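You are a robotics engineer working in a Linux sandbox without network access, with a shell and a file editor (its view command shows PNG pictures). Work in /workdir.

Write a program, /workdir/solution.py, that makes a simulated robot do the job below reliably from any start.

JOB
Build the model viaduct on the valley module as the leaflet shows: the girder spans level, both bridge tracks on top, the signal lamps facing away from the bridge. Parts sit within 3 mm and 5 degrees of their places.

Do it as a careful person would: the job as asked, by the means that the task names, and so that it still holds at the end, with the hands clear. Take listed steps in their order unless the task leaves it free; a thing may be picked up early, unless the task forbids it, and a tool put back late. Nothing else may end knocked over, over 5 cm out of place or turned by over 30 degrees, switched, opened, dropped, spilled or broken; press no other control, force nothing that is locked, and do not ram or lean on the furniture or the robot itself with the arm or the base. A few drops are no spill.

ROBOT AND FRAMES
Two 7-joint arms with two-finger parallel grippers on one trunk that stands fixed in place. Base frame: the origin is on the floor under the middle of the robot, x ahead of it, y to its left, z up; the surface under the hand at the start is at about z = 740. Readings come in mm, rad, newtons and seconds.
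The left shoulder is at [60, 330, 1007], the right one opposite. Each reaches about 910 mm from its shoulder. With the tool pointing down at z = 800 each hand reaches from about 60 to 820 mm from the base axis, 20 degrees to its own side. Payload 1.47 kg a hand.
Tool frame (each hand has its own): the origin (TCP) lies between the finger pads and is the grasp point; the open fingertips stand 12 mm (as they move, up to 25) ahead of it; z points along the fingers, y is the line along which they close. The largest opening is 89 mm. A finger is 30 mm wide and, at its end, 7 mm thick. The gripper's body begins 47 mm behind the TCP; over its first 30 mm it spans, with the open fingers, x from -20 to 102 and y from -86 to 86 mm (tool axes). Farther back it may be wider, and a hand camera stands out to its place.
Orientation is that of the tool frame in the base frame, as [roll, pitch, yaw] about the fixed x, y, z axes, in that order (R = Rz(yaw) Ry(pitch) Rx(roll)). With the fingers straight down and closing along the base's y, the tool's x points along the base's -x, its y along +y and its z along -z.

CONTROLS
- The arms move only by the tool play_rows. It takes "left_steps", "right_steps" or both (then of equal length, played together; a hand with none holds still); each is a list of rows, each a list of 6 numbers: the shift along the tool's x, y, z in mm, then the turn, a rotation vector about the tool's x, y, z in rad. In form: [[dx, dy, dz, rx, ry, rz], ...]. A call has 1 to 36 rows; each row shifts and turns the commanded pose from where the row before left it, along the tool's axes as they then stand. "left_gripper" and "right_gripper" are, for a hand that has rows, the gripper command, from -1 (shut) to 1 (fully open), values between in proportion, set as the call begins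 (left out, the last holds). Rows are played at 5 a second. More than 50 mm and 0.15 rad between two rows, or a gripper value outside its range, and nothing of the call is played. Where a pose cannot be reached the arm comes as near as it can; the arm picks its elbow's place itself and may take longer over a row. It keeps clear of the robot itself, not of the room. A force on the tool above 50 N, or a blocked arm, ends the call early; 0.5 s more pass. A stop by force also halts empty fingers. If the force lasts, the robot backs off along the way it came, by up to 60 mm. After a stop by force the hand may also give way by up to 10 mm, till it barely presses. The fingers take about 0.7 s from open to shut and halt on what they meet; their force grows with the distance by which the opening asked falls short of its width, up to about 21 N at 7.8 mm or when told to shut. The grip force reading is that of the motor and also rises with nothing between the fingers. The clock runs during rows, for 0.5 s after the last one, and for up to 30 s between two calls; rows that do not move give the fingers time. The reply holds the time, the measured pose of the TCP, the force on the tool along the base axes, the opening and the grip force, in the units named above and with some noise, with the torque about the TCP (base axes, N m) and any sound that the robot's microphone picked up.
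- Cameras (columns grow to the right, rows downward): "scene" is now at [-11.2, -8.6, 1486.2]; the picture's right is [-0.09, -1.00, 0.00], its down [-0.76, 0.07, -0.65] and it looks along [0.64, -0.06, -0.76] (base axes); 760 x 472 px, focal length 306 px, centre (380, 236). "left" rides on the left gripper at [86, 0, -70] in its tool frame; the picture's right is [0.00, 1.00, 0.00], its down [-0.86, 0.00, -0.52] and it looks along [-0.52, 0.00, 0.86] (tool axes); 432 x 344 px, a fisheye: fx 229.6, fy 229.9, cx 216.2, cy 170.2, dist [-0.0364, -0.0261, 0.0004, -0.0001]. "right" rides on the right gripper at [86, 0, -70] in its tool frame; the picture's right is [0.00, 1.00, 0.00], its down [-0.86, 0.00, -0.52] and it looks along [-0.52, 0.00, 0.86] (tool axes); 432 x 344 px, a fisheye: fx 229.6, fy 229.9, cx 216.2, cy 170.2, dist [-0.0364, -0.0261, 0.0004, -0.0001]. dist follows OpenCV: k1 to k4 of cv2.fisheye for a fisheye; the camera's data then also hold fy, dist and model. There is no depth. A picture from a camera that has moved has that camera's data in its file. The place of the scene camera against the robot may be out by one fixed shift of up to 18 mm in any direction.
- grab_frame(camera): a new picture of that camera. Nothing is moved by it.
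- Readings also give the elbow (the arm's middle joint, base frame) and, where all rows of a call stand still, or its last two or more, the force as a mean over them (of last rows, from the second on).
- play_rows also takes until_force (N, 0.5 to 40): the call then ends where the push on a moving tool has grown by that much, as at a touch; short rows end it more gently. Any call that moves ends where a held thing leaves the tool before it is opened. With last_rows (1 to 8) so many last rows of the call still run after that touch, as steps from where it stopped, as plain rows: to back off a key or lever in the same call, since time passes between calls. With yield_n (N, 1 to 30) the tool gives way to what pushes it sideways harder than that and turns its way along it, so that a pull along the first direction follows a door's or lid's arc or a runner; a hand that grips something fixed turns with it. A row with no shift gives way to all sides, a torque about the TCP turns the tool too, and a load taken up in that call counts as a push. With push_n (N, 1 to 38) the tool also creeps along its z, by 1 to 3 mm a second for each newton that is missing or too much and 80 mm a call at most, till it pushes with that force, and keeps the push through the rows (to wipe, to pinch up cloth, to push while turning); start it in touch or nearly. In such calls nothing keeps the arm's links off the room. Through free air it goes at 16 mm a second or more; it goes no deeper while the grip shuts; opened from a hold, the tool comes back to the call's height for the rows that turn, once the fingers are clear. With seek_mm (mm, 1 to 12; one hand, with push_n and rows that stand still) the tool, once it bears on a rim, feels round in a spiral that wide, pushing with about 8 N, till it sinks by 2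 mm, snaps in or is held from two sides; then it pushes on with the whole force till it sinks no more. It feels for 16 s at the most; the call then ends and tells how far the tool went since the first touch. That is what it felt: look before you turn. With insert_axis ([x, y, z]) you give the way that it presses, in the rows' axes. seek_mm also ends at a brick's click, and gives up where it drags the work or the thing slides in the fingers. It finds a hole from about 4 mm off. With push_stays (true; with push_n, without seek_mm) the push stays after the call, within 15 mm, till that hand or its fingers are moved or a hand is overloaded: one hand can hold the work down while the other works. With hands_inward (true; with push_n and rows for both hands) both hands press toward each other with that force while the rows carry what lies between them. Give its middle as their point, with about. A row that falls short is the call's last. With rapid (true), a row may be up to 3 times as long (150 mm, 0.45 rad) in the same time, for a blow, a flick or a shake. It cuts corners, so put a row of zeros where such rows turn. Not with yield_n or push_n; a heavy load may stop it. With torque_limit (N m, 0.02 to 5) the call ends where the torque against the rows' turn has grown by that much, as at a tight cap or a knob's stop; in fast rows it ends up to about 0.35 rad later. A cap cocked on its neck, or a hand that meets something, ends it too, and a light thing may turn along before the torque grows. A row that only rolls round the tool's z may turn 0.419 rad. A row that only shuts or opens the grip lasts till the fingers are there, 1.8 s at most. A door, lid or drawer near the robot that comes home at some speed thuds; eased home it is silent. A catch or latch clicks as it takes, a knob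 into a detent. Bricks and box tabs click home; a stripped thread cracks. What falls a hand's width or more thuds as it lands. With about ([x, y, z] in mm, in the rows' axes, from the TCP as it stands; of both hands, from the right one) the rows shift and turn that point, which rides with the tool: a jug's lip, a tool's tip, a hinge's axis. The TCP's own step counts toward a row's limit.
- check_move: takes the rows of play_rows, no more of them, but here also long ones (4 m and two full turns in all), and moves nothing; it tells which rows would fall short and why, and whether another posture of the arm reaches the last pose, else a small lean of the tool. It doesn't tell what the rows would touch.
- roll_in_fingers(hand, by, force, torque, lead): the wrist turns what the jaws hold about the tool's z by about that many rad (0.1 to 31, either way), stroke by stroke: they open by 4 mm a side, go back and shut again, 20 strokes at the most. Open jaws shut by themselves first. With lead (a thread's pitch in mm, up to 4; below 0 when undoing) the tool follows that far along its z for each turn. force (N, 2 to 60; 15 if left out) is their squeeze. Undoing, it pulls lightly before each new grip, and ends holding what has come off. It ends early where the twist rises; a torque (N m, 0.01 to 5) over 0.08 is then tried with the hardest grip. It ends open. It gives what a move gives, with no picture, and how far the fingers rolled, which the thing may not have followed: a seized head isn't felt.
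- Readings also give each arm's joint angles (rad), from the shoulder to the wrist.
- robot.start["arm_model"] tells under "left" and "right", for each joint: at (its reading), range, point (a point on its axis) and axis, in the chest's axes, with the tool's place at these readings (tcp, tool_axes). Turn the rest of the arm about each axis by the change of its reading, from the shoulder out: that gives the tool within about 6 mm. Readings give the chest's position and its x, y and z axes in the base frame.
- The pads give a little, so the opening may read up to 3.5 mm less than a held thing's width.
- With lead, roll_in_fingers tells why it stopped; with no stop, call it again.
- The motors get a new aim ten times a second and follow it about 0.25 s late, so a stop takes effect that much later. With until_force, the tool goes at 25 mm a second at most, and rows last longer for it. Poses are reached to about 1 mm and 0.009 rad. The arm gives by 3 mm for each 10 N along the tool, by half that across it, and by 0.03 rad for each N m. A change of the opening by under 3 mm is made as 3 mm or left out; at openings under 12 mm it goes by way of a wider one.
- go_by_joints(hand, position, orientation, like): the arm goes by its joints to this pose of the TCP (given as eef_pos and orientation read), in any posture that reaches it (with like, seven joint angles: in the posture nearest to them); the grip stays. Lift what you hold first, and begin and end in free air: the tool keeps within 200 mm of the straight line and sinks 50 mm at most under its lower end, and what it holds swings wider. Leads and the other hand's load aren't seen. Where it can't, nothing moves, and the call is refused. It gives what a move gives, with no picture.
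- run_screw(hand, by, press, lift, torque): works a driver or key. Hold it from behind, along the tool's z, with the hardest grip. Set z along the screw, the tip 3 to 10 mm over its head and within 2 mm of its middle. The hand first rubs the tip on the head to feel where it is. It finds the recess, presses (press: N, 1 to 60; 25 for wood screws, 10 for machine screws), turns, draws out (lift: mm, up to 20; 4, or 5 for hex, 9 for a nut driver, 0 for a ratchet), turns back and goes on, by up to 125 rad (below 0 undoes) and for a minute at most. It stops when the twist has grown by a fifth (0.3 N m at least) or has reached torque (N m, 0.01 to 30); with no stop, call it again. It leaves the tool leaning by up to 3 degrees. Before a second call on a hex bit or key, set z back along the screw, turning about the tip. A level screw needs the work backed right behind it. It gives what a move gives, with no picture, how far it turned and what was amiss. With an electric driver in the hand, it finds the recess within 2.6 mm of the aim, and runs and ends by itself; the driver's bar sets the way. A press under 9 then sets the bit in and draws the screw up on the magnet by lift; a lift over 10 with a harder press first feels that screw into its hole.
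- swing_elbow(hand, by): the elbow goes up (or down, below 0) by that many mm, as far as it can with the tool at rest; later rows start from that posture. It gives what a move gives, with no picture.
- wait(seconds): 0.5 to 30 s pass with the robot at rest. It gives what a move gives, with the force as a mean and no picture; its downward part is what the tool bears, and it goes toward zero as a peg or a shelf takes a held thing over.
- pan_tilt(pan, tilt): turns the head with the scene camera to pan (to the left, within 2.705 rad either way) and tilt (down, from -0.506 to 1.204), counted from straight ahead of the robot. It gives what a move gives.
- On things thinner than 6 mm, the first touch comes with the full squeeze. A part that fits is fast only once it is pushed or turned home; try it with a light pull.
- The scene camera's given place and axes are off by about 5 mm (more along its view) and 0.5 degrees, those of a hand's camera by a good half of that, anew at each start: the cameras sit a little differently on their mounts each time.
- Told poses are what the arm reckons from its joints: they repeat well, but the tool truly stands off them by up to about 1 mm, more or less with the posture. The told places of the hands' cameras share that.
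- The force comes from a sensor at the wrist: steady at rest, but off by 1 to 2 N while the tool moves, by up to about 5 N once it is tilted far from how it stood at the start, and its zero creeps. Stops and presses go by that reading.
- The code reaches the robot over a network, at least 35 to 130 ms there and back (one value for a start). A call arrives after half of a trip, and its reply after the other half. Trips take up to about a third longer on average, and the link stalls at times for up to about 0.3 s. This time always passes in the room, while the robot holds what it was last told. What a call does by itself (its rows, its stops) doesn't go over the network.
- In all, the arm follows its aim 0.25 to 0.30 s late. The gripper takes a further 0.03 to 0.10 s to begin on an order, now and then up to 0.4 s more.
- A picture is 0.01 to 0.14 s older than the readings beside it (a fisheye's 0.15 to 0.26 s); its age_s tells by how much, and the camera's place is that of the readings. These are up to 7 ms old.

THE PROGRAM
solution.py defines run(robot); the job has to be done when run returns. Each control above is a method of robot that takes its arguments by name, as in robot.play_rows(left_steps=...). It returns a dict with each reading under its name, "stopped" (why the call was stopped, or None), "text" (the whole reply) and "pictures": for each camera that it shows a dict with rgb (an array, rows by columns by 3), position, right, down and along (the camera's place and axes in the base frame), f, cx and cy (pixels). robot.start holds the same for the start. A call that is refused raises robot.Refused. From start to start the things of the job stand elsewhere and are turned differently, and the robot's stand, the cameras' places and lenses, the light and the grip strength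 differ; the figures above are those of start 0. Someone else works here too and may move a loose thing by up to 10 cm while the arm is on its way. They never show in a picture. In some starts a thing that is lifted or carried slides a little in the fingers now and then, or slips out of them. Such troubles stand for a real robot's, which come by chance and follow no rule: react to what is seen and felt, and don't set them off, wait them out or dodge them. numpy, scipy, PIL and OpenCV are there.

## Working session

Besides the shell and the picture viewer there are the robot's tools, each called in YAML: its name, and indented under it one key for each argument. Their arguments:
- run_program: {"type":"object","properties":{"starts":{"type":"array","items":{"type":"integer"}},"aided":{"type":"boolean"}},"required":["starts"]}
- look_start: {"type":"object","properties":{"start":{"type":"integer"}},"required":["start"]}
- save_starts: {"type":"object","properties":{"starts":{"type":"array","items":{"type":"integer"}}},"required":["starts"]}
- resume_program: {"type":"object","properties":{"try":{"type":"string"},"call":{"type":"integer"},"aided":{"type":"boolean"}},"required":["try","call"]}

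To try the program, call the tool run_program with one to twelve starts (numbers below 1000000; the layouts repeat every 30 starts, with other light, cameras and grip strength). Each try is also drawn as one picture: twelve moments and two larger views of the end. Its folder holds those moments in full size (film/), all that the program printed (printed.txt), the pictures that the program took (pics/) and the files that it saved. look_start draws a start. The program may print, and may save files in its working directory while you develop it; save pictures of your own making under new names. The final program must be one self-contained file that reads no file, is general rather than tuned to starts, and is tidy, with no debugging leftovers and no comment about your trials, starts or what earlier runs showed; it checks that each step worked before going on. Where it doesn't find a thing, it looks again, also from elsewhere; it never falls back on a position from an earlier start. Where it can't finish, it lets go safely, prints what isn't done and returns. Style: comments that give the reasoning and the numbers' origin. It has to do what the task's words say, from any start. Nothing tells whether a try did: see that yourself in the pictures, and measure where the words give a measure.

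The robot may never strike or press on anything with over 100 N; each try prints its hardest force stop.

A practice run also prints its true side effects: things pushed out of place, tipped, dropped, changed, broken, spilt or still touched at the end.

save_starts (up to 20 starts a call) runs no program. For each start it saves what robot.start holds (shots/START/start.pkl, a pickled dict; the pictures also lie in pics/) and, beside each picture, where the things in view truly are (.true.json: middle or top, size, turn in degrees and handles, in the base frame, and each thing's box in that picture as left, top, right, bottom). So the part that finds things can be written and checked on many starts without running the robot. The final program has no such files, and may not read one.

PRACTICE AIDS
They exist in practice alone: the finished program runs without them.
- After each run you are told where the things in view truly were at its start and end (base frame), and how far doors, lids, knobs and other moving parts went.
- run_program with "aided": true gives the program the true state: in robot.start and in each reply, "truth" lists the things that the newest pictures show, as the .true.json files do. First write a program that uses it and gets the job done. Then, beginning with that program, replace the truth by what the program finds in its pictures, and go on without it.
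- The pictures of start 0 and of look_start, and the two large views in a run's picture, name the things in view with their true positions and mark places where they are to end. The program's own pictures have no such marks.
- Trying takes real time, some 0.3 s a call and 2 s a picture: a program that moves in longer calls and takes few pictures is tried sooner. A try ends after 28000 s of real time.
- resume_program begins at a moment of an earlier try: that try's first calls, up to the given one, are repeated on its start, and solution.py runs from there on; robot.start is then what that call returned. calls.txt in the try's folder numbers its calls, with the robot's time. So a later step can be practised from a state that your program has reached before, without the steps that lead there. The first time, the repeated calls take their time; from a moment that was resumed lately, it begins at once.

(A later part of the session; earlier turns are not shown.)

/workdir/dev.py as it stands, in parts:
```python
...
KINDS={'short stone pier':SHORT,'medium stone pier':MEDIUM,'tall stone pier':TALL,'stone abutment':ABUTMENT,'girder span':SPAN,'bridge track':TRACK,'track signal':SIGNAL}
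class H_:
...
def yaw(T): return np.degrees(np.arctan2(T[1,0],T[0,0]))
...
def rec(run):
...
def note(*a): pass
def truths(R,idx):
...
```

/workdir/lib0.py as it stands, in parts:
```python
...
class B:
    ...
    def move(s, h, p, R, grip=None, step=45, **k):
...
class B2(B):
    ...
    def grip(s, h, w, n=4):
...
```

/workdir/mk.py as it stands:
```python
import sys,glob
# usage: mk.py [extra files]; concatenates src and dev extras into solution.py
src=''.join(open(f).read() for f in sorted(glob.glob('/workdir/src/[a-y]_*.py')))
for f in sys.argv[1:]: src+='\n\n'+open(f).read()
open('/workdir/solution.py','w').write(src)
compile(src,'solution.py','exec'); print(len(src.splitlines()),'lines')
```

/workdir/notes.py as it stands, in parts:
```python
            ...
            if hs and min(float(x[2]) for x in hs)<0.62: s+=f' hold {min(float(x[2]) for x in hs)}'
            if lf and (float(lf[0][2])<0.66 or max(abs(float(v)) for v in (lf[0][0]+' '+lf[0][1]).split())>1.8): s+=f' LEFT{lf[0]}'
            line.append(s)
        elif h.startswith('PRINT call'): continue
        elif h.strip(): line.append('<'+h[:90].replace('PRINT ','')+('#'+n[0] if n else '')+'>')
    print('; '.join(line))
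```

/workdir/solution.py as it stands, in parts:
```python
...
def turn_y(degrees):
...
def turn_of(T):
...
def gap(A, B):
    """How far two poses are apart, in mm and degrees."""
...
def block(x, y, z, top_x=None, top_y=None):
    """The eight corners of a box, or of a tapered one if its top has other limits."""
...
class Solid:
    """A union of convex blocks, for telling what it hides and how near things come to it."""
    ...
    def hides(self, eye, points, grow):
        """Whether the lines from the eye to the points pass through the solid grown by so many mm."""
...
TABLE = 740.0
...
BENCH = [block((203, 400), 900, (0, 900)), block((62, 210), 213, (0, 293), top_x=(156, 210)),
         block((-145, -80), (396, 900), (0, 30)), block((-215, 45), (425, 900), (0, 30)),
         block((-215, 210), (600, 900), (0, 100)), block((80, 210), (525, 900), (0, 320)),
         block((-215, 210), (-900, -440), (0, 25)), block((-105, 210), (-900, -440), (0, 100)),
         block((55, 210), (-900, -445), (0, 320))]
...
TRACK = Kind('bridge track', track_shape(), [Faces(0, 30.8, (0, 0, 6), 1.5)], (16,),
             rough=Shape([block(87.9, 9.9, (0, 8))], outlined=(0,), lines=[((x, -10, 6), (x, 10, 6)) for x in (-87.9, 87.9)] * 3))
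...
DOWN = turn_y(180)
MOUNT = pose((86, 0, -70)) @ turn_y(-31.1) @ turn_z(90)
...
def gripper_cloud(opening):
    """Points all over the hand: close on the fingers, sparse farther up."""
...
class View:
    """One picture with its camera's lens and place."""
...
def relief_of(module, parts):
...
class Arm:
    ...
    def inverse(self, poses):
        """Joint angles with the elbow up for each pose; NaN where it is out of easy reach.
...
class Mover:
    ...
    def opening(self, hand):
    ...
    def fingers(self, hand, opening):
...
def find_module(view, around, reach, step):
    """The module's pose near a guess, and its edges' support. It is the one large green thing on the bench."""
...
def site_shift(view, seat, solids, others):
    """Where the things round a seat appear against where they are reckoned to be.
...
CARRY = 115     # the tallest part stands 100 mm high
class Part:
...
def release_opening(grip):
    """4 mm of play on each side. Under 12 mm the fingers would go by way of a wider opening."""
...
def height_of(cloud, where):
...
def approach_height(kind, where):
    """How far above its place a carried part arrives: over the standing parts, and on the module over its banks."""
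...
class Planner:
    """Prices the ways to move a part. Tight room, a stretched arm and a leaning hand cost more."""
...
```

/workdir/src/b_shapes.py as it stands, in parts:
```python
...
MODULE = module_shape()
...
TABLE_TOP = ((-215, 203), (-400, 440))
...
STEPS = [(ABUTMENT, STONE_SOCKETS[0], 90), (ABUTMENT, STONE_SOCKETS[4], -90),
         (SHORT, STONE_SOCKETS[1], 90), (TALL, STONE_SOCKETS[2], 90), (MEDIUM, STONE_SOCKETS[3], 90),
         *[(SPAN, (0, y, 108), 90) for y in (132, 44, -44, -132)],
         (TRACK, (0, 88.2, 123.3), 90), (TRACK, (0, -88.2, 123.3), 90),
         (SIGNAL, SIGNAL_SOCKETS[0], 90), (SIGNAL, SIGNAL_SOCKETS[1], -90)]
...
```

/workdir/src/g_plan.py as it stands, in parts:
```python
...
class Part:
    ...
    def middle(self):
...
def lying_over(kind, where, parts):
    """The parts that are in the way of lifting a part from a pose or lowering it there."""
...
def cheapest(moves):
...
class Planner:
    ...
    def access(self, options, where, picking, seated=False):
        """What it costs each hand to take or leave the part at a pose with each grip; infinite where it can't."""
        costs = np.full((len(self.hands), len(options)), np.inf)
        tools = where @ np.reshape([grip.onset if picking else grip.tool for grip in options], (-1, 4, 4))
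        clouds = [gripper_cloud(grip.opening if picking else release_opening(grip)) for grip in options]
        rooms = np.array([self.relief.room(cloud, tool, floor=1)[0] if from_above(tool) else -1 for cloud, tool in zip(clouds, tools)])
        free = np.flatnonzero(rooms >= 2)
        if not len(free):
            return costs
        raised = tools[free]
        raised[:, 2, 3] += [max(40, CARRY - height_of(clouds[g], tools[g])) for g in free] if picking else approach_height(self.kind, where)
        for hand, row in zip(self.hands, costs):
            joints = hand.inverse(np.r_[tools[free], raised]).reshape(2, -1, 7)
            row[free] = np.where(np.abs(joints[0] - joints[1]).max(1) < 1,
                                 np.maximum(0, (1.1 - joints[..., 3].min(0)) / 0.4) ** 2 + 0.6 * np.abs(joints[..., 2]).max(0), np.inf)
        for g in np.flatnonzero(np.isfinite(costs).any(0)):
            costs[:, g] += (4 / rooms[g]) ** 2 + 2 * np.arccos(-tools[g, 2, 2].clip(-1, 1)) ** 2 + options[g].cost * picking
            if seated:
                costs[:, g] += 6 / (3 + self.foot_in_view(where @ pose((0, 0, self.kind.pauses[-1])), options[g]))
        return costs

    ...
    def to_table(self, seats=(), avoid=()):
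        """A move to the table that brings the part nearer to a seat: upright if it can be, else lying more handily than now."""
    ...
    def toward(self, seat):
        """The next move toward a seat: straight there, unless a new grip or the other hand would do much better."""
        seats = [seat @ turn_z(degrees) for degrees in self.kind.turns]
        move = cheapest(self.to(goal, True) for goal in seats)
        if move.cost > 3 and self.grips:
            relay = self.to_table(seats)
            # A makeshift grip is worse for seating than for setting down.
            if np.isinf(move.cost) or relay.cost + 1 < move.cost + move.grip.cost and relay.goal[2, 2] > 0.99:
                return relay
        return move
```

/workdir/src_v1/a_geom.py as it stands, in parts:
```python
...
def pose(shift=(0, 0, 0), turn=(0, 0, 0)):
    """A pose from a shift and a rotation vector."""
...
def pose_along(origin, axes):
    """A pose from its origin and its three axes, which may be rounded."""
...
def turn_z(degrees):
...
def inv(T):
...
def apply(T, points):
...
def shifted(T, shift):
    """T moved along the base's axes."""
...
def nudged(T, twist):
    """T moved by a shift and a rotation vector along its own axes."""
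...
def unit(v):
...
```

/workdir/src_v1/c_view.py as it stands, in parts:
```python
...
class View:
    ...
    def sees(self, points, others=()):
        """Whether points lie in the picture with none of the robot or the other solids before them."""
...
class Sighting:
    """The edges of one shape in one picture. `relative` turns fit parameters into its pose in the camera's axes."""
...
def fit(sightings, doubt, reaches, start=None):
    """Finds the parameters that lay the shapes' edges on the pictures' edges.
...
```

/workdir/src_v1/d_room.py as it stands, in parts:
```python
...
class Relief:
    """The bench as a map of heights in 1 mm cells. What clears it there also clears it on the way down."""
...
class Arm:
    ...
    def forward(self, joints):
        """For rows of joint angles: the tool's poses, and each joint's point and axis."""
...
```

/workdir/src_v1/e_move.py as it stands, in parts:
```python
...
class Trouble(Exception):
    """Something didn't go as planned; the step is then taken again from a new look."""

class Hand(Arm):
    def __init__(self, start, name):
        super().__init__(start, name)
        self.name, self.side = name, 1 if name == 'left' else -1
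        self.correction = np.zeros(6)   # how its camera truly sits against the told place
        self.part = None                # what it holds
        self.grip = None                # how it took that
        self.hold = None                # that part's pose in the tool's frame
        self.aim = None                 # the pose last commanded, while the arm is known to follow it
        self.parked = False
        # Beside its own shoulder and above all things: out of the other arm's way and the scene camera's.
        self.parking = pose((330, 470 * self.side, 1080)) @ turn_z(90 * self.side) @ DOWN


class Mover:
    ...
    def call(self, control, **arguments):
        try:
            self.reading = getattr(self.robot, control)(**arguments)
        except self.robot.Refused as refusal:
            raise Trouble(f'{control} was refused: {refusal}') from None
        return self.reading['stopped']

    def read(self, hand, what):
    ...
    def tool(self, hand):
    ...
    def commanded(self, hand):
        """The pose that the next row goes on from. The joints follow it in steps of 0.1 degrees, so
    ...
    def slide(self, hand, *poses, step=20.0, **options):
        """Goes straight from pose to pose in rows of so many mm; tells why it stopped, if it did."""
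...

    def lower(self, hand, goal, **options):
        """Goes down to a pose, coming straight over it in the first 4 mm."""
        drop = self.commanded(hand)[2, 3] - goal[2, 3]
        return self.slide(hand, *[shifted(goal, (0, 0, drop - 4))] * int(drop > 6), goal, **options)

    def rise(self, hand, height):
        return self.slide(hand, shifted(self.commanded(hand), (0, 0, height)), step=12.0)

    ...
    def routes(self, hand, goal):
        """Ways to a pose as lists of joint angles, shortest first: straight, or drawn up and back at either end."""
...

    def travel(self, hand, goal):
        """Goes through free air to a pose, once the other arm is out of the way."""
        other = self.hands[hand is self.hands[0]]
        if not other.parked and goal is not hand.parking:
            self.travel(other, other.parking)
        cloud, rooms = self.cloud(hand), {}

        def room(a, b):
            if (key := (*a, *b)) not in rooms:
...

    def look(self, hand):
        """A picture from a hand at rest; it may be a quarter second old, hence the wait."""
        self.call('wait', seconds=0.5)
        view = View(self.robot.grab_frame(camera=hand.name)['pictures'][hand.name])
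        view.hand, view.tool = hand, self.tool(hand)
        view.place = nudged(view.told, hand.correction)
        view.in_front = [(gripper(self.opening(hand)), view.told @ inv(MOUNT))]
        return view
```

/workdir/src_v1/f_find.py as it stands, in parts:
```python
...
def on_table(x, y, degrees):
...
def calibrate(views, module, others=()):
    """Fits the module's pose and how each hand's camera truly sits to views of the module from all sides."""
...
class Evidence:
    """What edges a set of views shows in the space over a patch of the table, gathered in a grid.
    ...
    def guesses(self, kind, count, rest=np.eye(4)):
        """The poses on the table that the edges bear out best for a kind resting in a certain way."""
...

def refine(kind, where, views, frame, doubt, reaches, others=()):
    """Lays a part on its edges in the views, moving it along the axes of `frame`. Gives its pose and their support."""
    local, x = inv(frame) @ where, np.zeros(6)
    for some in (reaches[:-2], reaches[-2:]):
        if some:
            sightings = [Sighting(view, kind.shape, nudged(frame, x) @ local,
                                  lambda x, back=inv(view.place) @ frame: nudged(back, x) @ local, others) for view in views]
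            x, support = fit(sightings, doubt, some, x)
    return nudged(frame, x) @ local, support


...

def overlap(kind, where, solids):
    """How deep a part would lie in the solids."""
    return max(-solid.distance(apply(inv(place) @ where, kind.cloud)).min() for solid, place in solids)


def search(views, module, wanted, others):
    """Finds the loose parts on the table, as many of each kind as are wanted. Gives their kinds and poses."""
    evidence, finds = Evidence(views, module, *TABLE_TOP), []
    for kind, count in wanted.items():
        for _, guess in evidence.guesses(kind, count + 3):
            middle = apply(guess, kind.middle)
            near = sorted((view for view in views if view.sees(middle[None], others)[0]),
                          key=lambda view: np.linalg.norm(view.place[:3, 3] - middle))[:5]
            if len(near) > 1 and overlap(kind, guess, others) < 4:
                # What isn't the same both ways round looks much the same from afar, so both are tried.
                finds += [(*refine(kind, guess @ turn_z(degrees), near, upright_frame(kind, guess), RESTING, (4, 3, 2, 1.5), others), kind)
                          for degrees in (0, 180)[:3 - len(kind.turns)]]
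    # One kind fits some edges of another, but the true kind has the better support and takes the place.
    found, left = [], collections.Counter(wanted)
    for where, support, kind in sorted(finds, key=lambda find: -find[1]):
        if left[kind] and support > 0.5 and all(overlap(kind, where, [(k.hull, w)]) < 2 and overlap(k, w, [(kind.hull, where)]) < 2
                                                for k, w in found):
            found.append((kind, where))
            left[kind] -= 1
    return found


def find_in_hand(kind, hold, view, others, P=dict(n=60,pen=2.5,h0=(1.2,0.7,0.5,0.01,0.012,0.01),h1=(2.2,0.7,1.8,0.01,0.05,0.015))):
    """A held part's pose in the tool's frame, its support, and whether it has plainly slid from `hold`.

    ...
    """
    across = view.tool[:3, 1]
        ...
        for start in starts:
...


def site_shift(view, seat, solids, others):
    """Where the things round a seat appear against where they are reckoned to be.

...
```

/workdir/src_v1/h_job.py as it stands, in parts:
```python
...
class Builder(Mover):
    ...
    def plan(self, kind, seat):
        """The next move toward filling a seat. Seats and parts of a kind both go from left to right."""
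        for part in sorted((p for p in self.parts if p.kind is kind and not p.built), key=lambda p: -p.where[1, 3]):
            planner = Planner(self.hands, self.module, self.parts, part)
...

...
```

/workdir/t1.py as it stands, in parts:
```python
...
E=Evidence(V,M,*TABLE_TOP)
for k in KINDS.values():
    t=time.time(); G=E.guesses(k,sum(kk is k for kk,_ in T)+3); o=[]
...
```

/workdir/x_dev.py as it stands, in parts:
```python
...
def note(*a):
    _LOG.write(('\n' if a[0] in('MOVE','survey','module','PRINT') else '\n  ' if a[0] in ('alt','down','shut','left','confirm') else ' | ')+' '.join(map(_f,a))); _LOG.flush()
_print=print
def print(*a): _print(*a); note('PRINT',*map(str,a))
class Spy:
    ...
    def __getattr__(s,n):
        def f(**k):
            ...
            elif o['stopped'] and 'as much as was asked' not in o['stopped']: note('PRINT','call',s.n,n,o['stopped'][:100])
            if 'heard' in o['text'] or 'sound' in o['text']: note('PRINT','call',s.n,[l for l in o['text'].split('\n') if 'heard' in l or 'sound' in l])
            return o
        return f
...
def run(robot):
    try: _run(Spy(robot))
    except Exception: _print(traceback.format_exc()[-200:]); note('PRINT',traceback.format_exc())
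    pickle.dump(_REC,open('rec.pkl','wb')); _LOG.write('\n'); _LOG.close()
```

```bash
cd /workdir && python3 - <<'E'
s=open('src/g_plan.py').read()
s=s.replace("costs[:, g] += 6 / (3 +","costs[:, g] += 3 / (3 +")
s=s.replace("move = cheapest(self.to(goal, True) for goal in seats)\n","move = cheapest(self.to(goal, True) for goal in seats if self.level == 0)\n")
s=s.replace('''            if np.isinf(move.cost) or relay.cost + 1 < move.cost + move.grip.cost and relay.goal[2, 2] > 0.99:''','''            if np.isinf(move.cost) or relay.cost + 1 < move.cost + move.grip.cost:''')
s=s.replace('''"""The next move toward a seat: straight there, unless a new grip or the other hand would do much better."""''','''"""The next move toward a seat: straight there, unless the part lies fallen or a new grip would do much better."""''')
open('src/g_plan.py','w').write(s)

s=open('src/e_move.py').read()
s=s.replace('''class Hand(Arm):''','''class Refusal(Trouble):
    """The robot would not take a call, and nothing moved."""


class Hand(Arm):''')
s=s.replace("raise Trouble(f'{control} was refused","raise Refusal(f'{control} was refused")
s=s.replace('''        self.aim = None                 # the pose last''','''        self.balks = []                 # where on the table it has failed to set that part down
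        self.aim = None                 # the pose last''')
a=s.index("    def lower(self"); b=s.index("    def rise(self")
s=s[:a]+'''    def lower(self, hand, goal, *onward, **options):
        """Goes down to a pose, coming straight over it in the first 4 mm, and from there on through others."""
        drop = self.commanded(hand)[2, 3] - goal[2, 3]
        return self.slide(hand, *[shifted(goal, (0, 0, drop - 4))] * int(drop > 6), goal, *onward, **options)

'''+s[b:]
a=s.index("    def travel(self"); b=s.index("    def look(self")
s=s[:a]+'''    def clear_route(self, hand, goal, refused):
        """The shortest route that clears the bench and leads by none of the refused steps between postures."""
        cloud, rooms = self.cloud(hand), {}

        def room(a, b):
            if (key := (*a, *b)) not in rooms:
                # No point of the hand moves much more than 15 mm between two of these postures.
                poses = hand.forward(np.linspace(a, b, int(np.abs(b - a) @ (45, 45, 20, 30, 20, 20, 8)) + 2))[0]
                rooms[key] = Relief.MOST if self.relief is None else self.relief.room(cloud, poses, floor=10).min()
            return rooms[key]

        for route in self.routes(hand, goal):
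            # It may begin or end near something, but comes no nearer on the way.
            legs, begin, end = list(zip(route, route[1:])), room(route[0], route[0]), room(route[-1], route[-1])
            if end >= 2 and all(room(*leg) >= min(10, begin - 1, end - 1) and not any(np.allclose(leg, other, atol=0.05) for other in refused)
                                for leg in legs):
                return route
        raise Trouble(f'no clear way for the {hand.name} hand')

    def travel(self, hand, goal):
        """Goes through free air to a pose, once the other arm is out of the way."""
        other, refused = self.hands[hand is self.hands[0]], []
        if not other.parked and goal is not hand.parking:
            self.travel(other, other.parking)
        while len(refused) < 12:
            route = self.clear_route(hand, goal, refused)
            for leg in zip(route, route[1:]):
                to = goal if leg[1] is route[-1] else hand.forward([leg[1]])[0][0]
                try:
                    stopped = self.call('go_by_joints', hand=hand.name, position=to[:3, 3].tolist(), like=leg[1].tolist(),
                                        orientation=Rotation.from_matrix(to[:3, :3]).as_euler('xyz').tolist())
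                except Refusal:
                    note('PRINT', 'refused leg', leg[0], leg[1])
                    refused.append(leg)
                    break
                hand.parked, hand.aim = False, None
                if stopped:
                    raise Trouble(f'the {hand.name} arm stopped on its way: {stopped}')
            else:
                hand.parked, hand.aim = goal is hand.parking, goal
                return
        raise Trouble(f'the {hand.name} arm finds no way')

'''+s[b:]
open('src/e_move.py','w').write(s)

s=open('src/f_find.py').read()
a=s.index('def find_in_hand'); b=s.index('def site_shift')
s=s[:a]+'''def measure(kind, guess, views, others):
    """A part's pose near a guess, free to lie in any way, and its support.

    Courses of stone and rows of sleepers also fit one row off, so it starts too from where a part
    would be that has caught on a pin or a rim with one end or both.
    """
    frame, found = guess @ pose(kind.middle), []
    for near, far in ((0, 0), (4.5, 0), (0, 4.5), (4.5, 4.5), (9, 9)):
        start = shifted(guess, (0, 0, (near + far) / 2)) @ pose(turn=(0, (near - far) / 2 / kind.high[0], 0))
        found.append(refine(kind, start, views, start @ pose(kind.middle), (2, 2, 2, 0.04, 0.04, 0.04), (4, 3, 2, 1.5), others))
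    note('starts', [f[1] * 100 for f in found])
    return max(found, key=lambda find: find[1])


def find_in_hand(kind, hold, view, others):
    """A held part's pose in the tool's frame, its support, and whether it has plainly slid from `hold`.

    The pads fix it across the grip, but it may sink some mm and shift or swing along them. Each
    fit is weighed by its support, worth about 60 independent edges, against how far it strays.
    """
    across = view.tool[:3, 1]
    along = unit(np.cross(across, -Z))
    pads = pose_along(apply(view.tool, (0, 0, 10)), [along, across, np.cross(along, across)])
    local, tries = inv(pads) @ view.tool @ hold, []
    sighting = Sighting(view, kind.shape, view.tool @ hold, None, others)
    slides = [(x, 0, z, 0, swing, 0) for x, z, swing in itertools.product((-2.5, 0, 2.5), (-1, 2), (-0.1, -0.05, 0, 0.05, 0.1))]
    for sunk, doubt, odds, starts in ((0, (1.2, 0.7, 0.5, 0.01, 0.012, 0.01), 0, [None]),
                                      (2.5, (2.2, 0.7, 1.8, 0.01, 0.05, 0.015), -2.5, slides)):
        frame = pads @ pose((0, 0, sunk))
        sighting.relative = lambda x, back=inv(view.place) @ frame: nudged(back, x) @ local
        for start in starts:
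            x, support = fit([sighting], doubt, (3, 2, 1.5, 1.5), start)
            tries.append((odds + 60 * support - ((x / doubt) ** 2).sum() / 2, inv(view.tool) @ nudged(frame, x) @ local, support, sunk > 0))
    return max(tries, key=lambda found: found[0])[1:]


'''+s[b:]
s=s.replace('''def refine(kind, where, views, frame, doubt, reaches, others=()):
    """Lays a part on its edges in the views, moving it along the axes of `frame`. Gives its pose and their support."""
    local, x = inv(frame) @ where, np.zeros(6)
    for some in (reaches[:-2], reaches[-2:]):
        if some:
            sightings = [Sighting(view, kind.shape, nudged(frame, x) @ local,
                                  lambda x, back=inv(view.place) @ frame: nudged(back, x) @ local, others) for view in views]
            x, support = fit(sightings, doubt, some, x)
''','''def refine(kind, where, views, frame, doubt, reaches, others=()):
    """Lays a part on its edges in the views, moving it along the axes of `frame`. Gives its pose and their support."""
    local, x = inv(frame) @ where, np.zeros(6)
    for shape, some in ((kind.rough, reaches[:-2]), (kind.shape, reaches[-2:])):
        sightings = [Sighting(view, shape, nudged(frame, x) @ local,
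                              lambda x, back=inv(view.place) @ frame: nudged(back, x) @ local, others) for view in views]
        x, support = fit(sightings, doubt, some, x)
''')
open('src/f_find.py','w').write(s)
E
sed -i 's/^for k in KINDS.values():/for k in [TRACK]:/' t1.py; for r in 017_start5 017_start2 017_start3 017_start6 017_start7 017_start8; do OMP_NUM_THREADS=1 python3 t1.py $r; done
```

```text
  bridge 0.52:0.46*(2.5,2,5) 0.50:0.49*(3.0,2,5) 0.39:0.24b34 0.39:0.26b43 0.38:0.25b31 0.4 s
  bridge 0.51:0.66*(0.3,-0,5) 0.49:0.68*(0.8,-0,5) 0.36:0.21s58 0.33:0.25b44 0.32:0.25 0.4 s
  bridge 0.46:0.75*(1.2,-0,5) 0.45:0.64*(2.0,0,5) 0.36:0.30g44 0.35:0.22g63 0.35:0.29g49 0.4 s
  bridge 0.50:0.74*(0.8,0,5) 0.44:0.71*(0.5,-0,5) 0.37:0.25g51 0.35:0.26g44 0.35:0.24g75 0.4 s
  bridge 0.52:0.74*(0.4,0,5) 0.44:0.75*(0.6,0,5) 0.36:0.18 0.33:0.19 0.32:0.33 0.4 s
  bridge 0.45:0.75*(0.6,0,5) 0.38:0.76*(0.2,0,5) 0.35:0.22 0.34:0.34b29 0.34:0.26g70 0.4 s
```

```bash
cd /workdir && python3 - <<'E'
s=open('src/f_find.py').read()
a=s.index('def refine'); b=s.index('def overlap')
s=s[:a]+'''# How far a part may be from a guess, along and about its own axes. Upright on the table it can't
# sink or tilt, but the told poses err a little.
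STANDING, ANYHOW = np.array([3, 3, 0.3, 0.002, 0.002, 0.1]), np.array([3, 3, 3, 0.08, 0.08, 0.08])


def refine(kind, guess, views, others, doubt, reaches=(4, 3, 2, 1.5)):
    """Lays a part on its edges in the views. Gives its pose and their support."""
    frame, local, x = guess @ pose(kind.middle), pose(-kind.middle), np.zeros(6)
    for some in (reaches[:-2], reaches[-2:]):
        sightings = [Sighting(view, kind.shape, nudged(frame, x) @ local,
                              lambda x, back=inv(view.place) @ frame: nudged(back, x) @ local, others) for view in views]
        x, support = fit(sightings, doubt, some, x)
    return nudged(frame, x) @ local, support


def measure(kind, guess, views, others, doubt):
    """Like refine, but rails, sleepers and courses of stone also fit one row off: so it hops on by 4 mm while that fits better."""
    half, best = kind.high - kind.middle, refine(kind, guess, views, others, doubt)
    sizes = np.r_[4, 4, 4, 4 / np.sqrt(half @ half - half ** 2)]
    hops = [pose(kind.middle) @ nudged(np.eye(4), hop * sign) @ pose(-kind.middle) for hop in np.diag(sizes)[doubt > sizes / 5] for sign in (1, -1)]
    for _ in range(3):
        better = max((refine(kind, best[0] @ hop, views, others, doubt) for hop in hops), key=lambda found: found[1])
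        if better[1] < best[1] + 0.015:
            break
        best = better
    return best


'''+s[b:]
a=s.index('def measure(kind, guess, views, others):'); b=s.index('def find_in_hand')
s=s[:a]+s[b:]
a=s.index('def search'); b=s.index('def find_in_hand')
s=s[:a]+'''def nearest_views(views, point, others):
    return sorted((view for view in views if view.sees(point[None], others)[0]),
                  key=lambda view: np.linalg.norm(view.place[:3, 3] - point))[:5]


def search(views, module, wanted, others):
    """Finds the parts that stand on the table, as many of each kind as are wanted. Gives their kinds, poses and supports."""
    evidence, finds = Evidence(views, module, *TABLE_TOP), []
    for kind, count in wanted.items():
        for _, guess in evidence.guesses(kind, count + 3):
            near = nearest_views(views, apply(guess, kind.middle), others)
            if len(near) > 1 and overlap(kind, guess, others) < 4:
                # What isn't the same both ways round looks much the same from afar, so both are tried.
                for degrees in (0, 180)[:3 - len(kind.turns)]:
                    where, support = refine(kind, guess @ turn_z(degrees), near, others, STANDING)
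                    finds.append((kind, *(measure(kind, where, near, others, STANDING) if 0.4 < support < 0.7 else (where, support))))
    # One kind fits some edges of another, but the true kind has the better support and takes the place.
    found, left = [], collections.Counter(wanted)
    for kind, where, support in sorted(finds, key=lambda find: -find[2]):
        if left[kind] and support > 0.47 and all(overlap(kind, where, [(k.hull, w)]) < 2 and overlap(k, w, [(kind.hull, where)]) < 2
                                                 for k, w, _ in found):
            found.append((kind, where, support))
            left[kind] -= 1
    return found


'''+s[b:]
open('src/f_find.py','w').write(s)
E
cat > t1.py <<'E'
exec(open('/workdir/dev.py').read())
import sys
for run in sys.argv[1:]:
    R=rec(run); idx=range(1,21); V=[R[i]['view'] for i in idx]; H={n:H_(n) for n in('left','right')}
    for i in idx: R[i]['view'].hand=H[R[i]['hand']]
    M,sup=calibrate(V,R[1]['module']); T=[(KINDS[t['name']],on_table(*t['centre'][:2],t['yaw'])) for t in truths(R,idx)]
    t=time.time(); o=[]
    for k,W,s in search(V,M,collections.Counter(k for k,_,_ in STEPS),[(MODULE,M)]):
        d,P=min([(np.linalg.norm(W[:2,3]-P[:2,3]),P) for kk,P in T if kk is k],key=lambda a:a[0]); a=(yaw(W)-yaw(P)+90)%(360/len(k.turns))-90
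        o.append(f'{k.name[:3]}{s*100:.0f}'+(f'({d:.1f},{a:.0f})' if d>1.5 or abs(a)>2 else ''))
    print(run,len(o),*o,round(time.time()-t),'s')
E
export OMP_NUM_THREADS=1; (python3 t1.py 017_start5 017_start2 017_start3 > o0 2>&1 & python3 t1.py 017_start6 017_start7 017_start8 > o1 2>&1; wait); cat o0 o1
```

```text
017_start5 13 gir80 gir77 sho75 sig75 gir73 tal73 abu71 sig71 abu70 gir69 bri65 bri64 med54 8 s
017_start2 13 gir81 sho79 sig79 gir77 med77 sig76 gir75 tal75 abu71 abu70 bri69 bri68 gir68 7 s
017_start3 13 gir87 sig86 med83 gir81 tal81 abu80 gir79(1.7,0) sig76(2.0,-2) bri75 gir74(2.0,0) sho72(2.0,0) abu69(2.3,0) bri66(1.8,0) 8 s
017_start6 13 gir87 gir85 sig82 tal80 med80 sho79 gir79 gir78 bri74 abu73 sig72 bri71 abu70 7 s
017_start7 13 gir88 gir87 sig84 sig80(1.1,3) tal80 sho79 abu78 gir76 med76 bri75 gir74 bri74 abu73 7 s
017_start8 13 tal85 gir84 sig83 gir82 gir81 med81 sho79 sig79 bri77 abu76 abu75 bri75 gir73 8 s
```

```bash
cd /workdir && cat > src/h_look.py <<'E'


# ---------------------------------------------------------------- keeping track of where things are

# Where the left hand's camera stands for a survey, in the module's frame, and which way it looks; the
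# right hand's views are their mirror images. Together they show every part of the table from several sides.
SURVEY = [((-260, 60, 250), 0), ((-250, 290, 250), 0), ((-60, 320, 250), 0), ((-75, 60, 215), 0), ((-130, 10, 250), 90),
          ((0, 0, 220), 90), ((-10, 190, 270), 90), ((-110, 430, 250), 270), ((20, 410, 250), 270), ((0, 130, 220), 270)]

SURE = 0.62     # support: a right pose seen from close by has 0.7 to 0.9, a wrong one under 0.6


class Watcher(Mover):
    def __init__(self, robot):
        super().__init__(robot)
        self.module = None
        self.parts = []         # those whose places are known, and the one that is held
        self.stale = True       # whether the table has to be surveyed before the next move

    def solids(self, but=None):
        return [(MODULE, self.module), *[(part.kind.shape, part.where) for part in self.parts
                                         if part.where is not None and part is not but]]

    def built(self, but=None):
        return [(MODULE, self.module), *[(part.kind.shape, part.where) for part in self.parts
                                         if part.step is not None and part is not but]]

    def seat_of(self, step):
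        _, at, degrees = STEPS[step]
        return self.module @ pose(at) @ turn_z(degrees)

    def enter(self, part, where):
        """Takes a measured pose for a part's place, and tells from it whether the part is built in or stands on the table."""
        kind, part.step = part.kind, None
        for step, degrees in itertools.product(range(len(STEPS)), kind.turns):
            seat = self.seat_of(step) @ turn_z(degrees)
            shift, turn = gap(seat @ pose(kind.middle), where @ pose(kind.middle))
            # The job allows 3 mm and 5 degrees; an end that has caught on something stands 4.5 mm high or more.
            ends = [(x, 0, 0) for x in (kind.low[0], kind.high[0])]
            if STEPS[step][0] is kind and shift < 2.8 and turn < 4.5 and (apply(where, ends)[:, 2] - seat[2, 3]).max() < 2.2:
                part.where, part.step = seat, step
                return
        if where[2, 2] > 0.998 and abs(where[2, 3] - TABLE) < 2:
            where = on_table(*where[:2, 3], np.degrees(np.arctan2(where[1, 0], where[0, 0])))
        height = height_of(kind.corners, where)
        part.where = shifted(where, (0, 0, -height * (height < 1.5)))

    def viewpoint(self, hand, camera, heading):
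        """A pose with the fingers down and the camera at a place, facing about the heading; None if there is none in easy reach."""
        poses = [camera @ pose((0, 0, higher)) @ turn_z(heading + more * hand.side) @ DOWN @ pose(-MOUNT[:3, 3])
                 for higher in (0, 40, 80) for more in (0, 15, -15, 30, -30, 45)]
        joints = hand.inverse(poses)
        good = (joints[:, 2] == 0) & (joints[:, 6] < 2.2) & (self.relief.room(self.cloud(hand), poses) >= 8)
        return poses[good.argmax()] if good.any() else None

    def views_round(self, point, above, count, views=(), but=None):
        """Adds close pictures of a place to those given till there are so many, from sides as far apart as can be reached."""
        views, others, options = list(views), self.solids(but), []
        for hand, heading in itertools.product(self.hands, range(0, 360, 30)):
            poses = [pose(point + (0, 0, above + up)) @ turn_z(heading) @ pose((-back, 0, 0)) @ DOWN
                     for up, back in ((0, -10), (35, 0), (10, 55), (70, 0), (45, 70), (110, 0), (60, 130))]
            for rank, (tool, joints) in enumerate(zip(poses, hand.inverse(poses))):
                if (joints[2] == 0 and self.relief.room(gripper_cloud(89), tool, floor=20)[0] >= 10 and not any(
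                        solid.hides(apply(inv(place) @ tool, MOUNT[:3, 3]), apply(inv(place), [point]), -1)[0] for solid, place in others)):
                    options.append((hand, tool, joints, rank))
                    break

        def worth(option):
            hand, tool, joints, rank = option
            apart = min([gap(view.tool, tool)[1] for view in views] + [90 if count < 3 else 180])
            return apart - 6 * rank - 30 * hand.parked - 3 * np.abs(joints - self.read(hand, 'joint angles')).max()

        while len(views) < count and options:
            hand, tool, _, _ = options.pop(max(range(len(options)), key=lambda i: worth(options[i])))
            if self.opening(hand) < 85:
                self.fingers(hand, 89)
            self.travel(hand, tool)
            views.append(self.look(hand))
            # The arm's small errors move its camera; what stands fast round the place shows by how much.
            views[-1].place = inv(site_shift(views[-1], pose(point), self.built(but), [])[0]) @ views[-1].place
        return views

    def examine(self, part):
        """Measures a part's pose from close by, and tells whether it was there. If not, it counts as lost."""
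        self.relief = relief_of(self.module, self.parts)
        above = apply(part.where, part.kind.corners)[:, 2].max() - part.middle[2] + 45
        views = []
        for count in (2, 4):
            views = self.views_round(part.middle, above, count, views, part)
            where, support = measure(part.kind, part.where, views, self.solids(but=part), ANYHOW)
            D = inv(part.where @ pose(part.kind.middle)) @ where @ pose(part.kind.middle)
            note('left', D[:3, 3], np.degrees(turn_of(D)), support)
            if len(views) > 1 and support > SURE:
                self.enter(part, where)
                return True
        self.parts.remove(part)
        return False

    def locate_module(self):
        """Finds the module from the head, then closely from a hand above it."""
        for hand in self.hands:
            self.travel(hand, hand.parking)
        for (pan, tilt), hand in zip(((-0.1, 0.88), (0.15, 0.8), (-0.35, 0.95), (-0.1, 0.7)), self.hands[::-1] * 2):
            self.call('pan_tilt', pan=pan, tilt=tilt)
            self.call('wait', seconds=0.5)
            scene = View(self.robot.grab_frame(camera='scene')['pictures']['scene'])
            rough, support = find_module(scene, on_table(600, 0, 0), 250, 10)
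            self.relief = relief_of(rough, self.parts)
            if support < 0.5 or (where := self.viewpoint(hand, rough @ pose((-206, 0, 330)), 0)) is None:
                continue
            self.travel(hand, where)
            view = self.look(hand)
            module, support = calibrate([view], find_module(view, rough, 40, 4)[0])
            note('module', module[:2, 3], turn_of(module)[2], support)
            if support > 0.65:
                return module
            self.travel(hand, hand.parking)
        raise Trouble('the valley module was not found')

    def survey(self):
        """Looks over the whole table with both hands, checks what is built in and finds the other parts."""
        if self.module is None:
            self.module = self.locate_module()
        self.parts = [part for part in self.parts if part.step is not None]
        # Until the parts are found, one may stand anywhere on the table.
        self.relief = Relief(self.module, [*self.solids(), (Solid([*BENCH, block(215, 430, (0, 102))]), self.module)])
        views = []
        for hand in self.hands:
            self.fingers(hand, 89)
            for (x, y, z), heading in SURVEY:
                where = self.viewpoint(hand, self.module @ pose((x, y * hand.side, z)), heading * hand.side)
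                if where is not None:
                    self.travel(hand, where)
                    views.append(self.look(hand))
        self.module, support = calibrate(views, self.module, self.solids()[1:])
        note('survey', len(views), self.module[:2, 3], turn_of(self.module)[2], support)
        if support < 0.6:
            self.module = None
            raise Trouble('the module is no longer where it was')
        for part in self.parts:
            part.where = self.seat_of(part.step)
        doubtful = []
        for part in list(self.parts):
            others, step = self.solids(but=part), part.step
            where, support = refine(part.kind, part.where, nearest_views(views, part.middle, others[:1]), others, ANYHOW / 2)
            self.enter(part, where)
            note('built', part.kind.name, gap(self.seat_of(step), where), support, part.step == step)
            if part.step != step or support < 0.5:
                part.where, part.step = self.seat_of(step), step
                doubtful.append(part)
        wanted = collections.Counter(kind for kind, _, _ in STEPS) - collections.Counter(part.kind for part in self.parts)
        for kind, where, support in search(views, self.module, wanted, self.solids()):
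            self.parts.append(Part(kind, where))
            note('found', kind.name, support)
            if support < 0.6:
                doubtful.append(self.parts[-1])
        for part in doubtful:
            self.examine(part)
        self.stale = False
        if len(self.parts) < len(STEPS):
            raise RuntimeError('lost')

    def confirm(self, part, view):
        """Whether a part still shows where it is thought to be; if it stands on the table, its pose is made more exact."""
        where, support = refine(part.kind, part.where, [view], self.solids(but=part), STANDING / 2, (3, 2, 1.5))
        note('confirm', part.kind.name, gap(part.where, where), support)
        if support > 0.5 and part.where[2, 2] > 0.999:
            part.where = where
        return support > 0.38

    def check_neighbours(self, view, around):
        """Makes sure that the loose parts near a place haven't been moved, as far as the view shows them."""
        for part in self.parts:
            if part.step is not None or part.where is None or np.linalg.norm(part.where[:2, 3] - around[:2, 3]) > 180:
                continue
            sighting = Sighting(view, part.kind.rough, part.where, lambda x: inv(view.place) @ shifted(part.where, (*x, 0)), self.solids(but=part))
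            if len(sighting.points) > 0.3 * len(part.kind.rough.points):
                support = fit([sighting], (1, 1), (2, 1.5))[1]
                note('near', part.kind.name, support)
                if support < 0.3:
                    self.stale = True
                    raise Trouble(f'a {part.kind.name} has been moved')
E
git mv 2>/dev/null; rm src/h_job.py; cat > src/i_job.py <<'E'


# ---------------------------------------------------------------- the job

def track_entry(place, module):
    """The poses by which a track goes into its seat.

    Both tracks together have under 2 mm of play between the abutments. So the outer end goes down
    first, 3 mm short, and slides up to the abutment; then the inner end, 12 mm higher so far, follows.
    """
    out = np.sign(place[:3, 0] @ (place - module)[:3, 3])
    end = pose((out * TRACK.high[0], 0, 0))
    return [place @ end @ pose((out * on, 0, up)) @ turn_y(out * degrees) @ inv(end)
            for on, up, degrees in ((-3, 11, 4), (-3, 1, 4), (1, 1, 4), (1, 1, 0), (1, -1.5, 0))]


class Builder(Watcher):

    # ------------------------------------------------------------ taking a part

    def holds(self, hand):
        """The pads give, so the opening may read up to 3.5 mm under the part's width."""
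        return self.read(hand, 'width') > max(1.0, hand.grip.width - 3.6) and 'left the tool' not in (self.reading['stopped'] or '')

    def pick(self, move):
        hand, part, grip = move.hand, move.part, move.grip
        self.relief = relief_of(self.module, self.parts)
        self.fingers(hand, grip.opening)
        tips = height_of(gripper_cloud(grip.opening), part.where @ grip.onset)
        close = apply(part.where, part.kind.corners)[:, 2].max() - TABLE + 12 - tips
        # Someone may move the part while the arm is on its way, so it is looked at from high up and again from close by.
        high = max(40, CARRY - tips, close)
        self.travel(hand, shifted(part.where @ grip.onset, (0, 0, high)))
        view = self.look(hand)
        self.check_neighbours(view, part.where)
        self.stale = not self.confirm(part, view)
        if not self.stale and high > close + 13:
            self.stale = bool(self.lower(hand, shifted(part.where @ grip.onset, (0, 0, close)), step=8.0))
            self.stale |= not self.confirm(part, self.look(hand))
        if self.stale:
            raise Trouble(f'the {part.kind.name} has been moved')
        self.stale = True
        if self.lower(hand, part.where @ grip.onset, step=4.0, until_force=6):
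            raise Trouble(f'the fingers met something beside the {part.kind.name}')
        dx, _, dz = (inv(part.where @ grip.onset) @ self.tool(hand))[:3, 3]
        self.fingers(hand, 0)
        note('shut', self.read(hand, 'width'), self.read(hand, 'gripper_force'), self.read(hand, 'wrist_force'))
        if not max(1.0, grip.width - 3.6) < self.read(hand, 'width') < min(grip.width + 5, grip.opening - 2):
            self.fingers(hand, grip.opening)
            raise Trouble(f'the fingers did not close on the {part.kind.name}')
        hand.part, hand.hold, hand.grip, hand.balks = part, inv(grip.tool @ pose((dx, 0, dz))), grip, []
        lift = max(40, CARRY - height_of(part.kind.cloud, part.where))
        part.where, part.step, self.stale = None, None, False
        self.relief = relief_of(self.module, self.parts)
        if stopped := self.rise(hand, lift):
            raise Trouble(f'lifting the {part.kind.name}: {stopped}')

    # ------------------------------------------------------------ setting a part down

    def sight(self, hand, goal, seated):
        """Looks at the held part and at its place in one picture. Gives the hold and the place as they appear."""
        view, kind = self.look(hand), hand.part.kind
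        if not self.holds(hand):
            raise Trouble(f'the {kind.name} slipped out of the fingers')
        hold, support, slid = find_in_hand(kind, hand.hold, view, self.solids())
        note('hold', (inv(hand.hold) @ hold)[:3, 3], np.degrees(turn_of(inv(hand.hold) @ hold)), support, 'SLID' * slid)
        if slid:
            hand.hold = hold
        if not seated:
            self.check_neighbours(view, goal)
            return hold, goal
        shift, support = site_shift(view, goal, self.built(), [(kind.shape, view.tool @ hold)])
        note('site', (shift @ goal - goal)[:3, 3], support)
        return hold, shift @ goal

    def line_up(self, hand, goal, seated, height):
        """Holds the part square at a height over its place. Gives that place, and the tool's pose that would set it there."""
        for _ in range(3):
            hold, place = self.sight(hand, goal, seated)
            tool, held = place @ inv(hold), self.tool(hand) @ hold
            if self.relief.room(gripper_cloud(release_opening(hand.grip)), tool)[0] < 0 or np.isnan(hand.inverse(tool)[0, 0]):
                hand.balks.append(goal[:3, 3])
                raise Trouble(f'the {hand.part.kind.name} has slid too far in the fingers')
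            off = inv(place) @ held
            # The arm ignores turns under 0.009 rad, so small ones are left: what counts is where the part's foot lands.
            askew = np.abs(turn_of(off))
            note('off', off[:3, 3], turn_of(off) * 1000)
            if np.linalg.norm((held - place)[:2, 3]) < 4 and askew.max() < 0.02 and askew[2] * hand.part.kind.high[0] < 0.5:
                tool[:3, :3], tool[:3, 3] = self.commanded(hand)[:3, :3], self.tool(hand)[:3, 3] + place[:3, 3] - held[:3, 3]
                break
            # A wider swing out and back gets the arm to make even a small turn.
            over = shifted(place, (0, 0, height))
            self.slide(hand, shifted(over, (0, 0, 3)) @ turn_z(1.2) @ inv(hold), over @ inv(hold), step=6.0)
        return place, tool

    def seat(self, hand, goal):
        """Lowers the held part into its seat from pause to pause. Where it catches, it tries again a little to the side."""
        kind = hand.part.kind
        heights = (approach_height(kind, goal), *kind.pauses, -1.5)
        self.travel(hand, shifted(goal @ inv(hand.hold), (0, 0, heights[0])))
        for upper, lower in zip(heights, heights[1:]):
            # The hand's camera judges worst along the pads, so most tries go that way.
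            for along, across in ((0, 0), (1, 0), (-1, 0), (0, 0.9), (0, -0.9), (2.2, 0), (-2.2, 0), (0, 0)):
                place, tool = self.line_up(hand, goal, True, upper)
                aside = across * tool[:3, 1] + along * np.cross(tool[:3, 1], Z)
                way = track_entry(place, self.module) if kind is TRACK and lower < 0 else [shifted(place, (0, 0, lower))]
                stopped = self.lower(hand, *[shifted(p @ inv(place) @ tool, aside) for p in way], step=1.2 if upper < 32 else 4.0, until_force=8)
                above = self.tool(hand)[2, 3] - tool[2, 3]
                note('down', lower, (self.tool(hand) - tool)[:3, 3], bool(stopped), self.read(hand, 'wrist_force'), self.read(hand, 'moment') * 1000)
                if not self.holds(hand):
                    raise Trouble(f'the {kind.name} slipped out of the fingers')
                # A part that has caught stands at least 4.7 mm high, the depth of a track's keel.
                if not stopped or above < 3.2:
                    break
                self.rise(hand, max(3, upper - above))
            else:
                raise Trouble(f'the {kind.name} does not go in')

    def stand(self, hand, goal):
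        """Lowers the held part till it bears on the table."""
        self.travel(hand, shifted(goal @ inv(hand.hold), (0, 0, CARRY)))
        _, tool = self.line_up(hand, goal, False, CARRY)
        if not self.lower(hand, shifted(tool, (0, 0, 12)), step=4.0, until_force=5):
            self.lower(hand, shifted(tool, (0, 0, -2)), step=1.2, until_force=5)
        note('down', (self.tool(hand) - tool)[:3, 3])
        if self.tool(hand)[2, 3] > tool[2, 3] + 5 and len(hand.balks) < 2:
            hand.balks.append(goal[:3, 3])
            self.stale = True
            raise Trouble(f'something lies where the {hand.part.kind.name} was to stand')

    def draw_up(self, hand):
        self.rise(hand, max(40, CARRY - height_of(self.cloud(hand), self.tool(hand))))

    def set_down(self, hand, goal, seated):
        """Brings the held part to its place, lets go and looks whether it stands there."""
        part = hand.part
        (self.seat if seated else self.stand)(hand, goal)
        self.fingers(hand, release_opening(hand.grip))
        hand.part, part.where = None, goal
        self.draw_up(hand)
        if not self.examine(part):
            self.stale = True
            raise Trouble(f'the {part.kind.name} did not stay where it was put')
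        if seated and part.step is None:
            raise Trouble(f'the {part.kind.name} does not sit right')

    # ------------------------------------------------------------ the leaflet's steps

    def planner(self, part, without=None):
        return Planner(self.hands, self.module, [other for other in self.parts if other is not without], part)

    def plan(self, step):
        """The next move toward a step: with a part that goes there, or with another that is in the way."""
        kind, seat = STEPS[step][0], self.seat_of(step)
        # A part that lies astray comes first; otherwise seats and parts both go from left to right.
        loose = sorted((part for part in self.parts if part.kind is kind and part.step is None),
                       key=lambda part: (abs(part.where[2, 3] - TABLE) < 1 and part.where[2, 2] > 0.999, -part.where[1, 3]))
        for part in loose:
            others = [other for other in self.parts if other is not part]
            on_top = lying_over(kind, part.where, others) + lying_over(kind, seat, others)
            if on_top:
                move = self.planner(max(on_top, key=lambda other: other.middle[2])).to_table(avoid=[part.middle])
            else:
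                move = self.planner(part).toward(seat)
            if np.isfinite(move.cost):
                return move
        for part in loose:
            def distance(other):
                return min(other.kind.hull.distance(apply(inv(other.where), [part.middle, seat[:3, 3]])))

            for other in sorted((other for other in self.parts if other is not part and distance(other) < 130), key=distance):
                if np.isfinite(self.planner(part, other).toward(seat).cost) and not lying_over(other.kind, other.where, set(self.parts) - {other}):
                    if np.isfinite((move := self.planner(other).to_table(avoid=[part.middle])).cost):
                        return move
        self.stale = True
        raise Trouble(f'no {kind.name} lies within reach')

    def recover(self):
        """Leaves the hands empty and clear after a trouble: what is still held is set down on the table."""
        self.call('wait', seconds=1.0)
        for hand in self.hands:
            if hand.part is not None and not self.holds(hand):
                self.parts.remove(hand.part)
                hand.part, self.stale = None, True
            if height_of(self.cloud(hand), self.tool(hand)) < 160:
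                self.draw_up(hand)
            if hand.part is not None:
                move = self.planner(hand.part).to_table(avoid=hand.balks)
                if np.isinf(move.cost):
                    raise Trouble(f'there is no room to set the {hand.part.kind.name} down')
                self.set_down(hand, move.goal, False)

    def open_steps(self):
        return sorted(set(range(len(STEPS))) - {part.step for part in self.parts})

    def build(self):
        """Takes the steps in their order, and surveys the finished viaduct once more."""
        troubles, troubled = 0, False
        for _ in range(60):
            try:
                if troubled:
                    self.recover()
                    troubled = False
                if self.stale:
                    self.survey()
                if not self.open_steps():
                    return
                move = self.plan(self.open_steps()[0])
                note('MOVE', move.part.kind.name, move.hand.name, move.cost, move.grip.width, np.degrees(np.arccos(-(move.part.where @ move.grip.tool)[2, 2].clip(-1, 1))), move.seated, self.reading['clock'])
                self.pick(move)
                self.set_down(move.hand, move.goal, move.seated)
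                self.stale |= not self.open_steps()
            except Trouble as trouble:
                print(trouble)
                troubles, troubled = troubles + 1, True
                if troubles > 15:
                    return


def run(robot):
    builder = Builder(robot)
    builder.build()
    for hand in builder.hands:
        builder.travel(hand, hand.parking)
    for step in builder.open_steps():
        print(f'Not done: step {step + 1}, a {STEPS[step][0].name}.')
E
python3 - <<'E'
s=open('/workdir/x_dev.py').read()
s=s.replace("[l for l in o['text'].split('\\n') if 'heard' in l or 'sound' in l]","str([l for l in o['text'].split('\\n') if 'heard' in l or 'sound' in l])")
s=s.replace("p.built)","p.step is not None)").replace("'left','confirm')","'left','confirm','built')")
s=s.replace("_print(traceback.format_exc()[-200:])","_print(traceback.format_exc()[-100:])")
open('/workdir/x_dev.py','w').write(s)
s=open('/workdir/notes.py').read()
s=s.replace("            if lf and (float(lf[0][2])<0.66 or max(abs(float(v)) for v in (lf[0][0]+' '+lf[0][1]).split())>1.8): s+=f' LEFT{lf[0]}'",
"            for l in lf:\n                if float(l[2])<0.68 or max(abs(float(v)) for v in (l[0]+' '+l[1]).split())>2: s+=f' LEFT({l[0]}|{l[1]}|{l[2]})'")
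s=s.replace("        elif h.startswith('PRINT call'): continue\n","""        elif h.startswith('PRINT call') or h.startswith('module'): continue
        elif h.startswith('survey'):
            bl=[f'{a[:3]}{g}{x}{ok[0]}' for a,g,x,ok in re.findall(r'built ([a-z ]+)(\\[.*?\\]) (\\S+) (\\S+)',b) if float(x)<0.55 or ok!='True']
            fd=[f'{a[:3]}{x}' for a,x in re.findall(r'found ([a-z ]+)(\\S+)',b) if float(x)<0.6]
            line.append('<S '+' '.join(bl+fd+re.findall(r'left \\[.*?\\] \\[.*?\\] (\\S+)',b))+'>')
""")
open('/workdir/notes.py','w').write(s)
E
python3 mk.py x_dev.py; python3 -m pyflakes solution.py 2>/dev/null | head
```

```text
1627 lines
```

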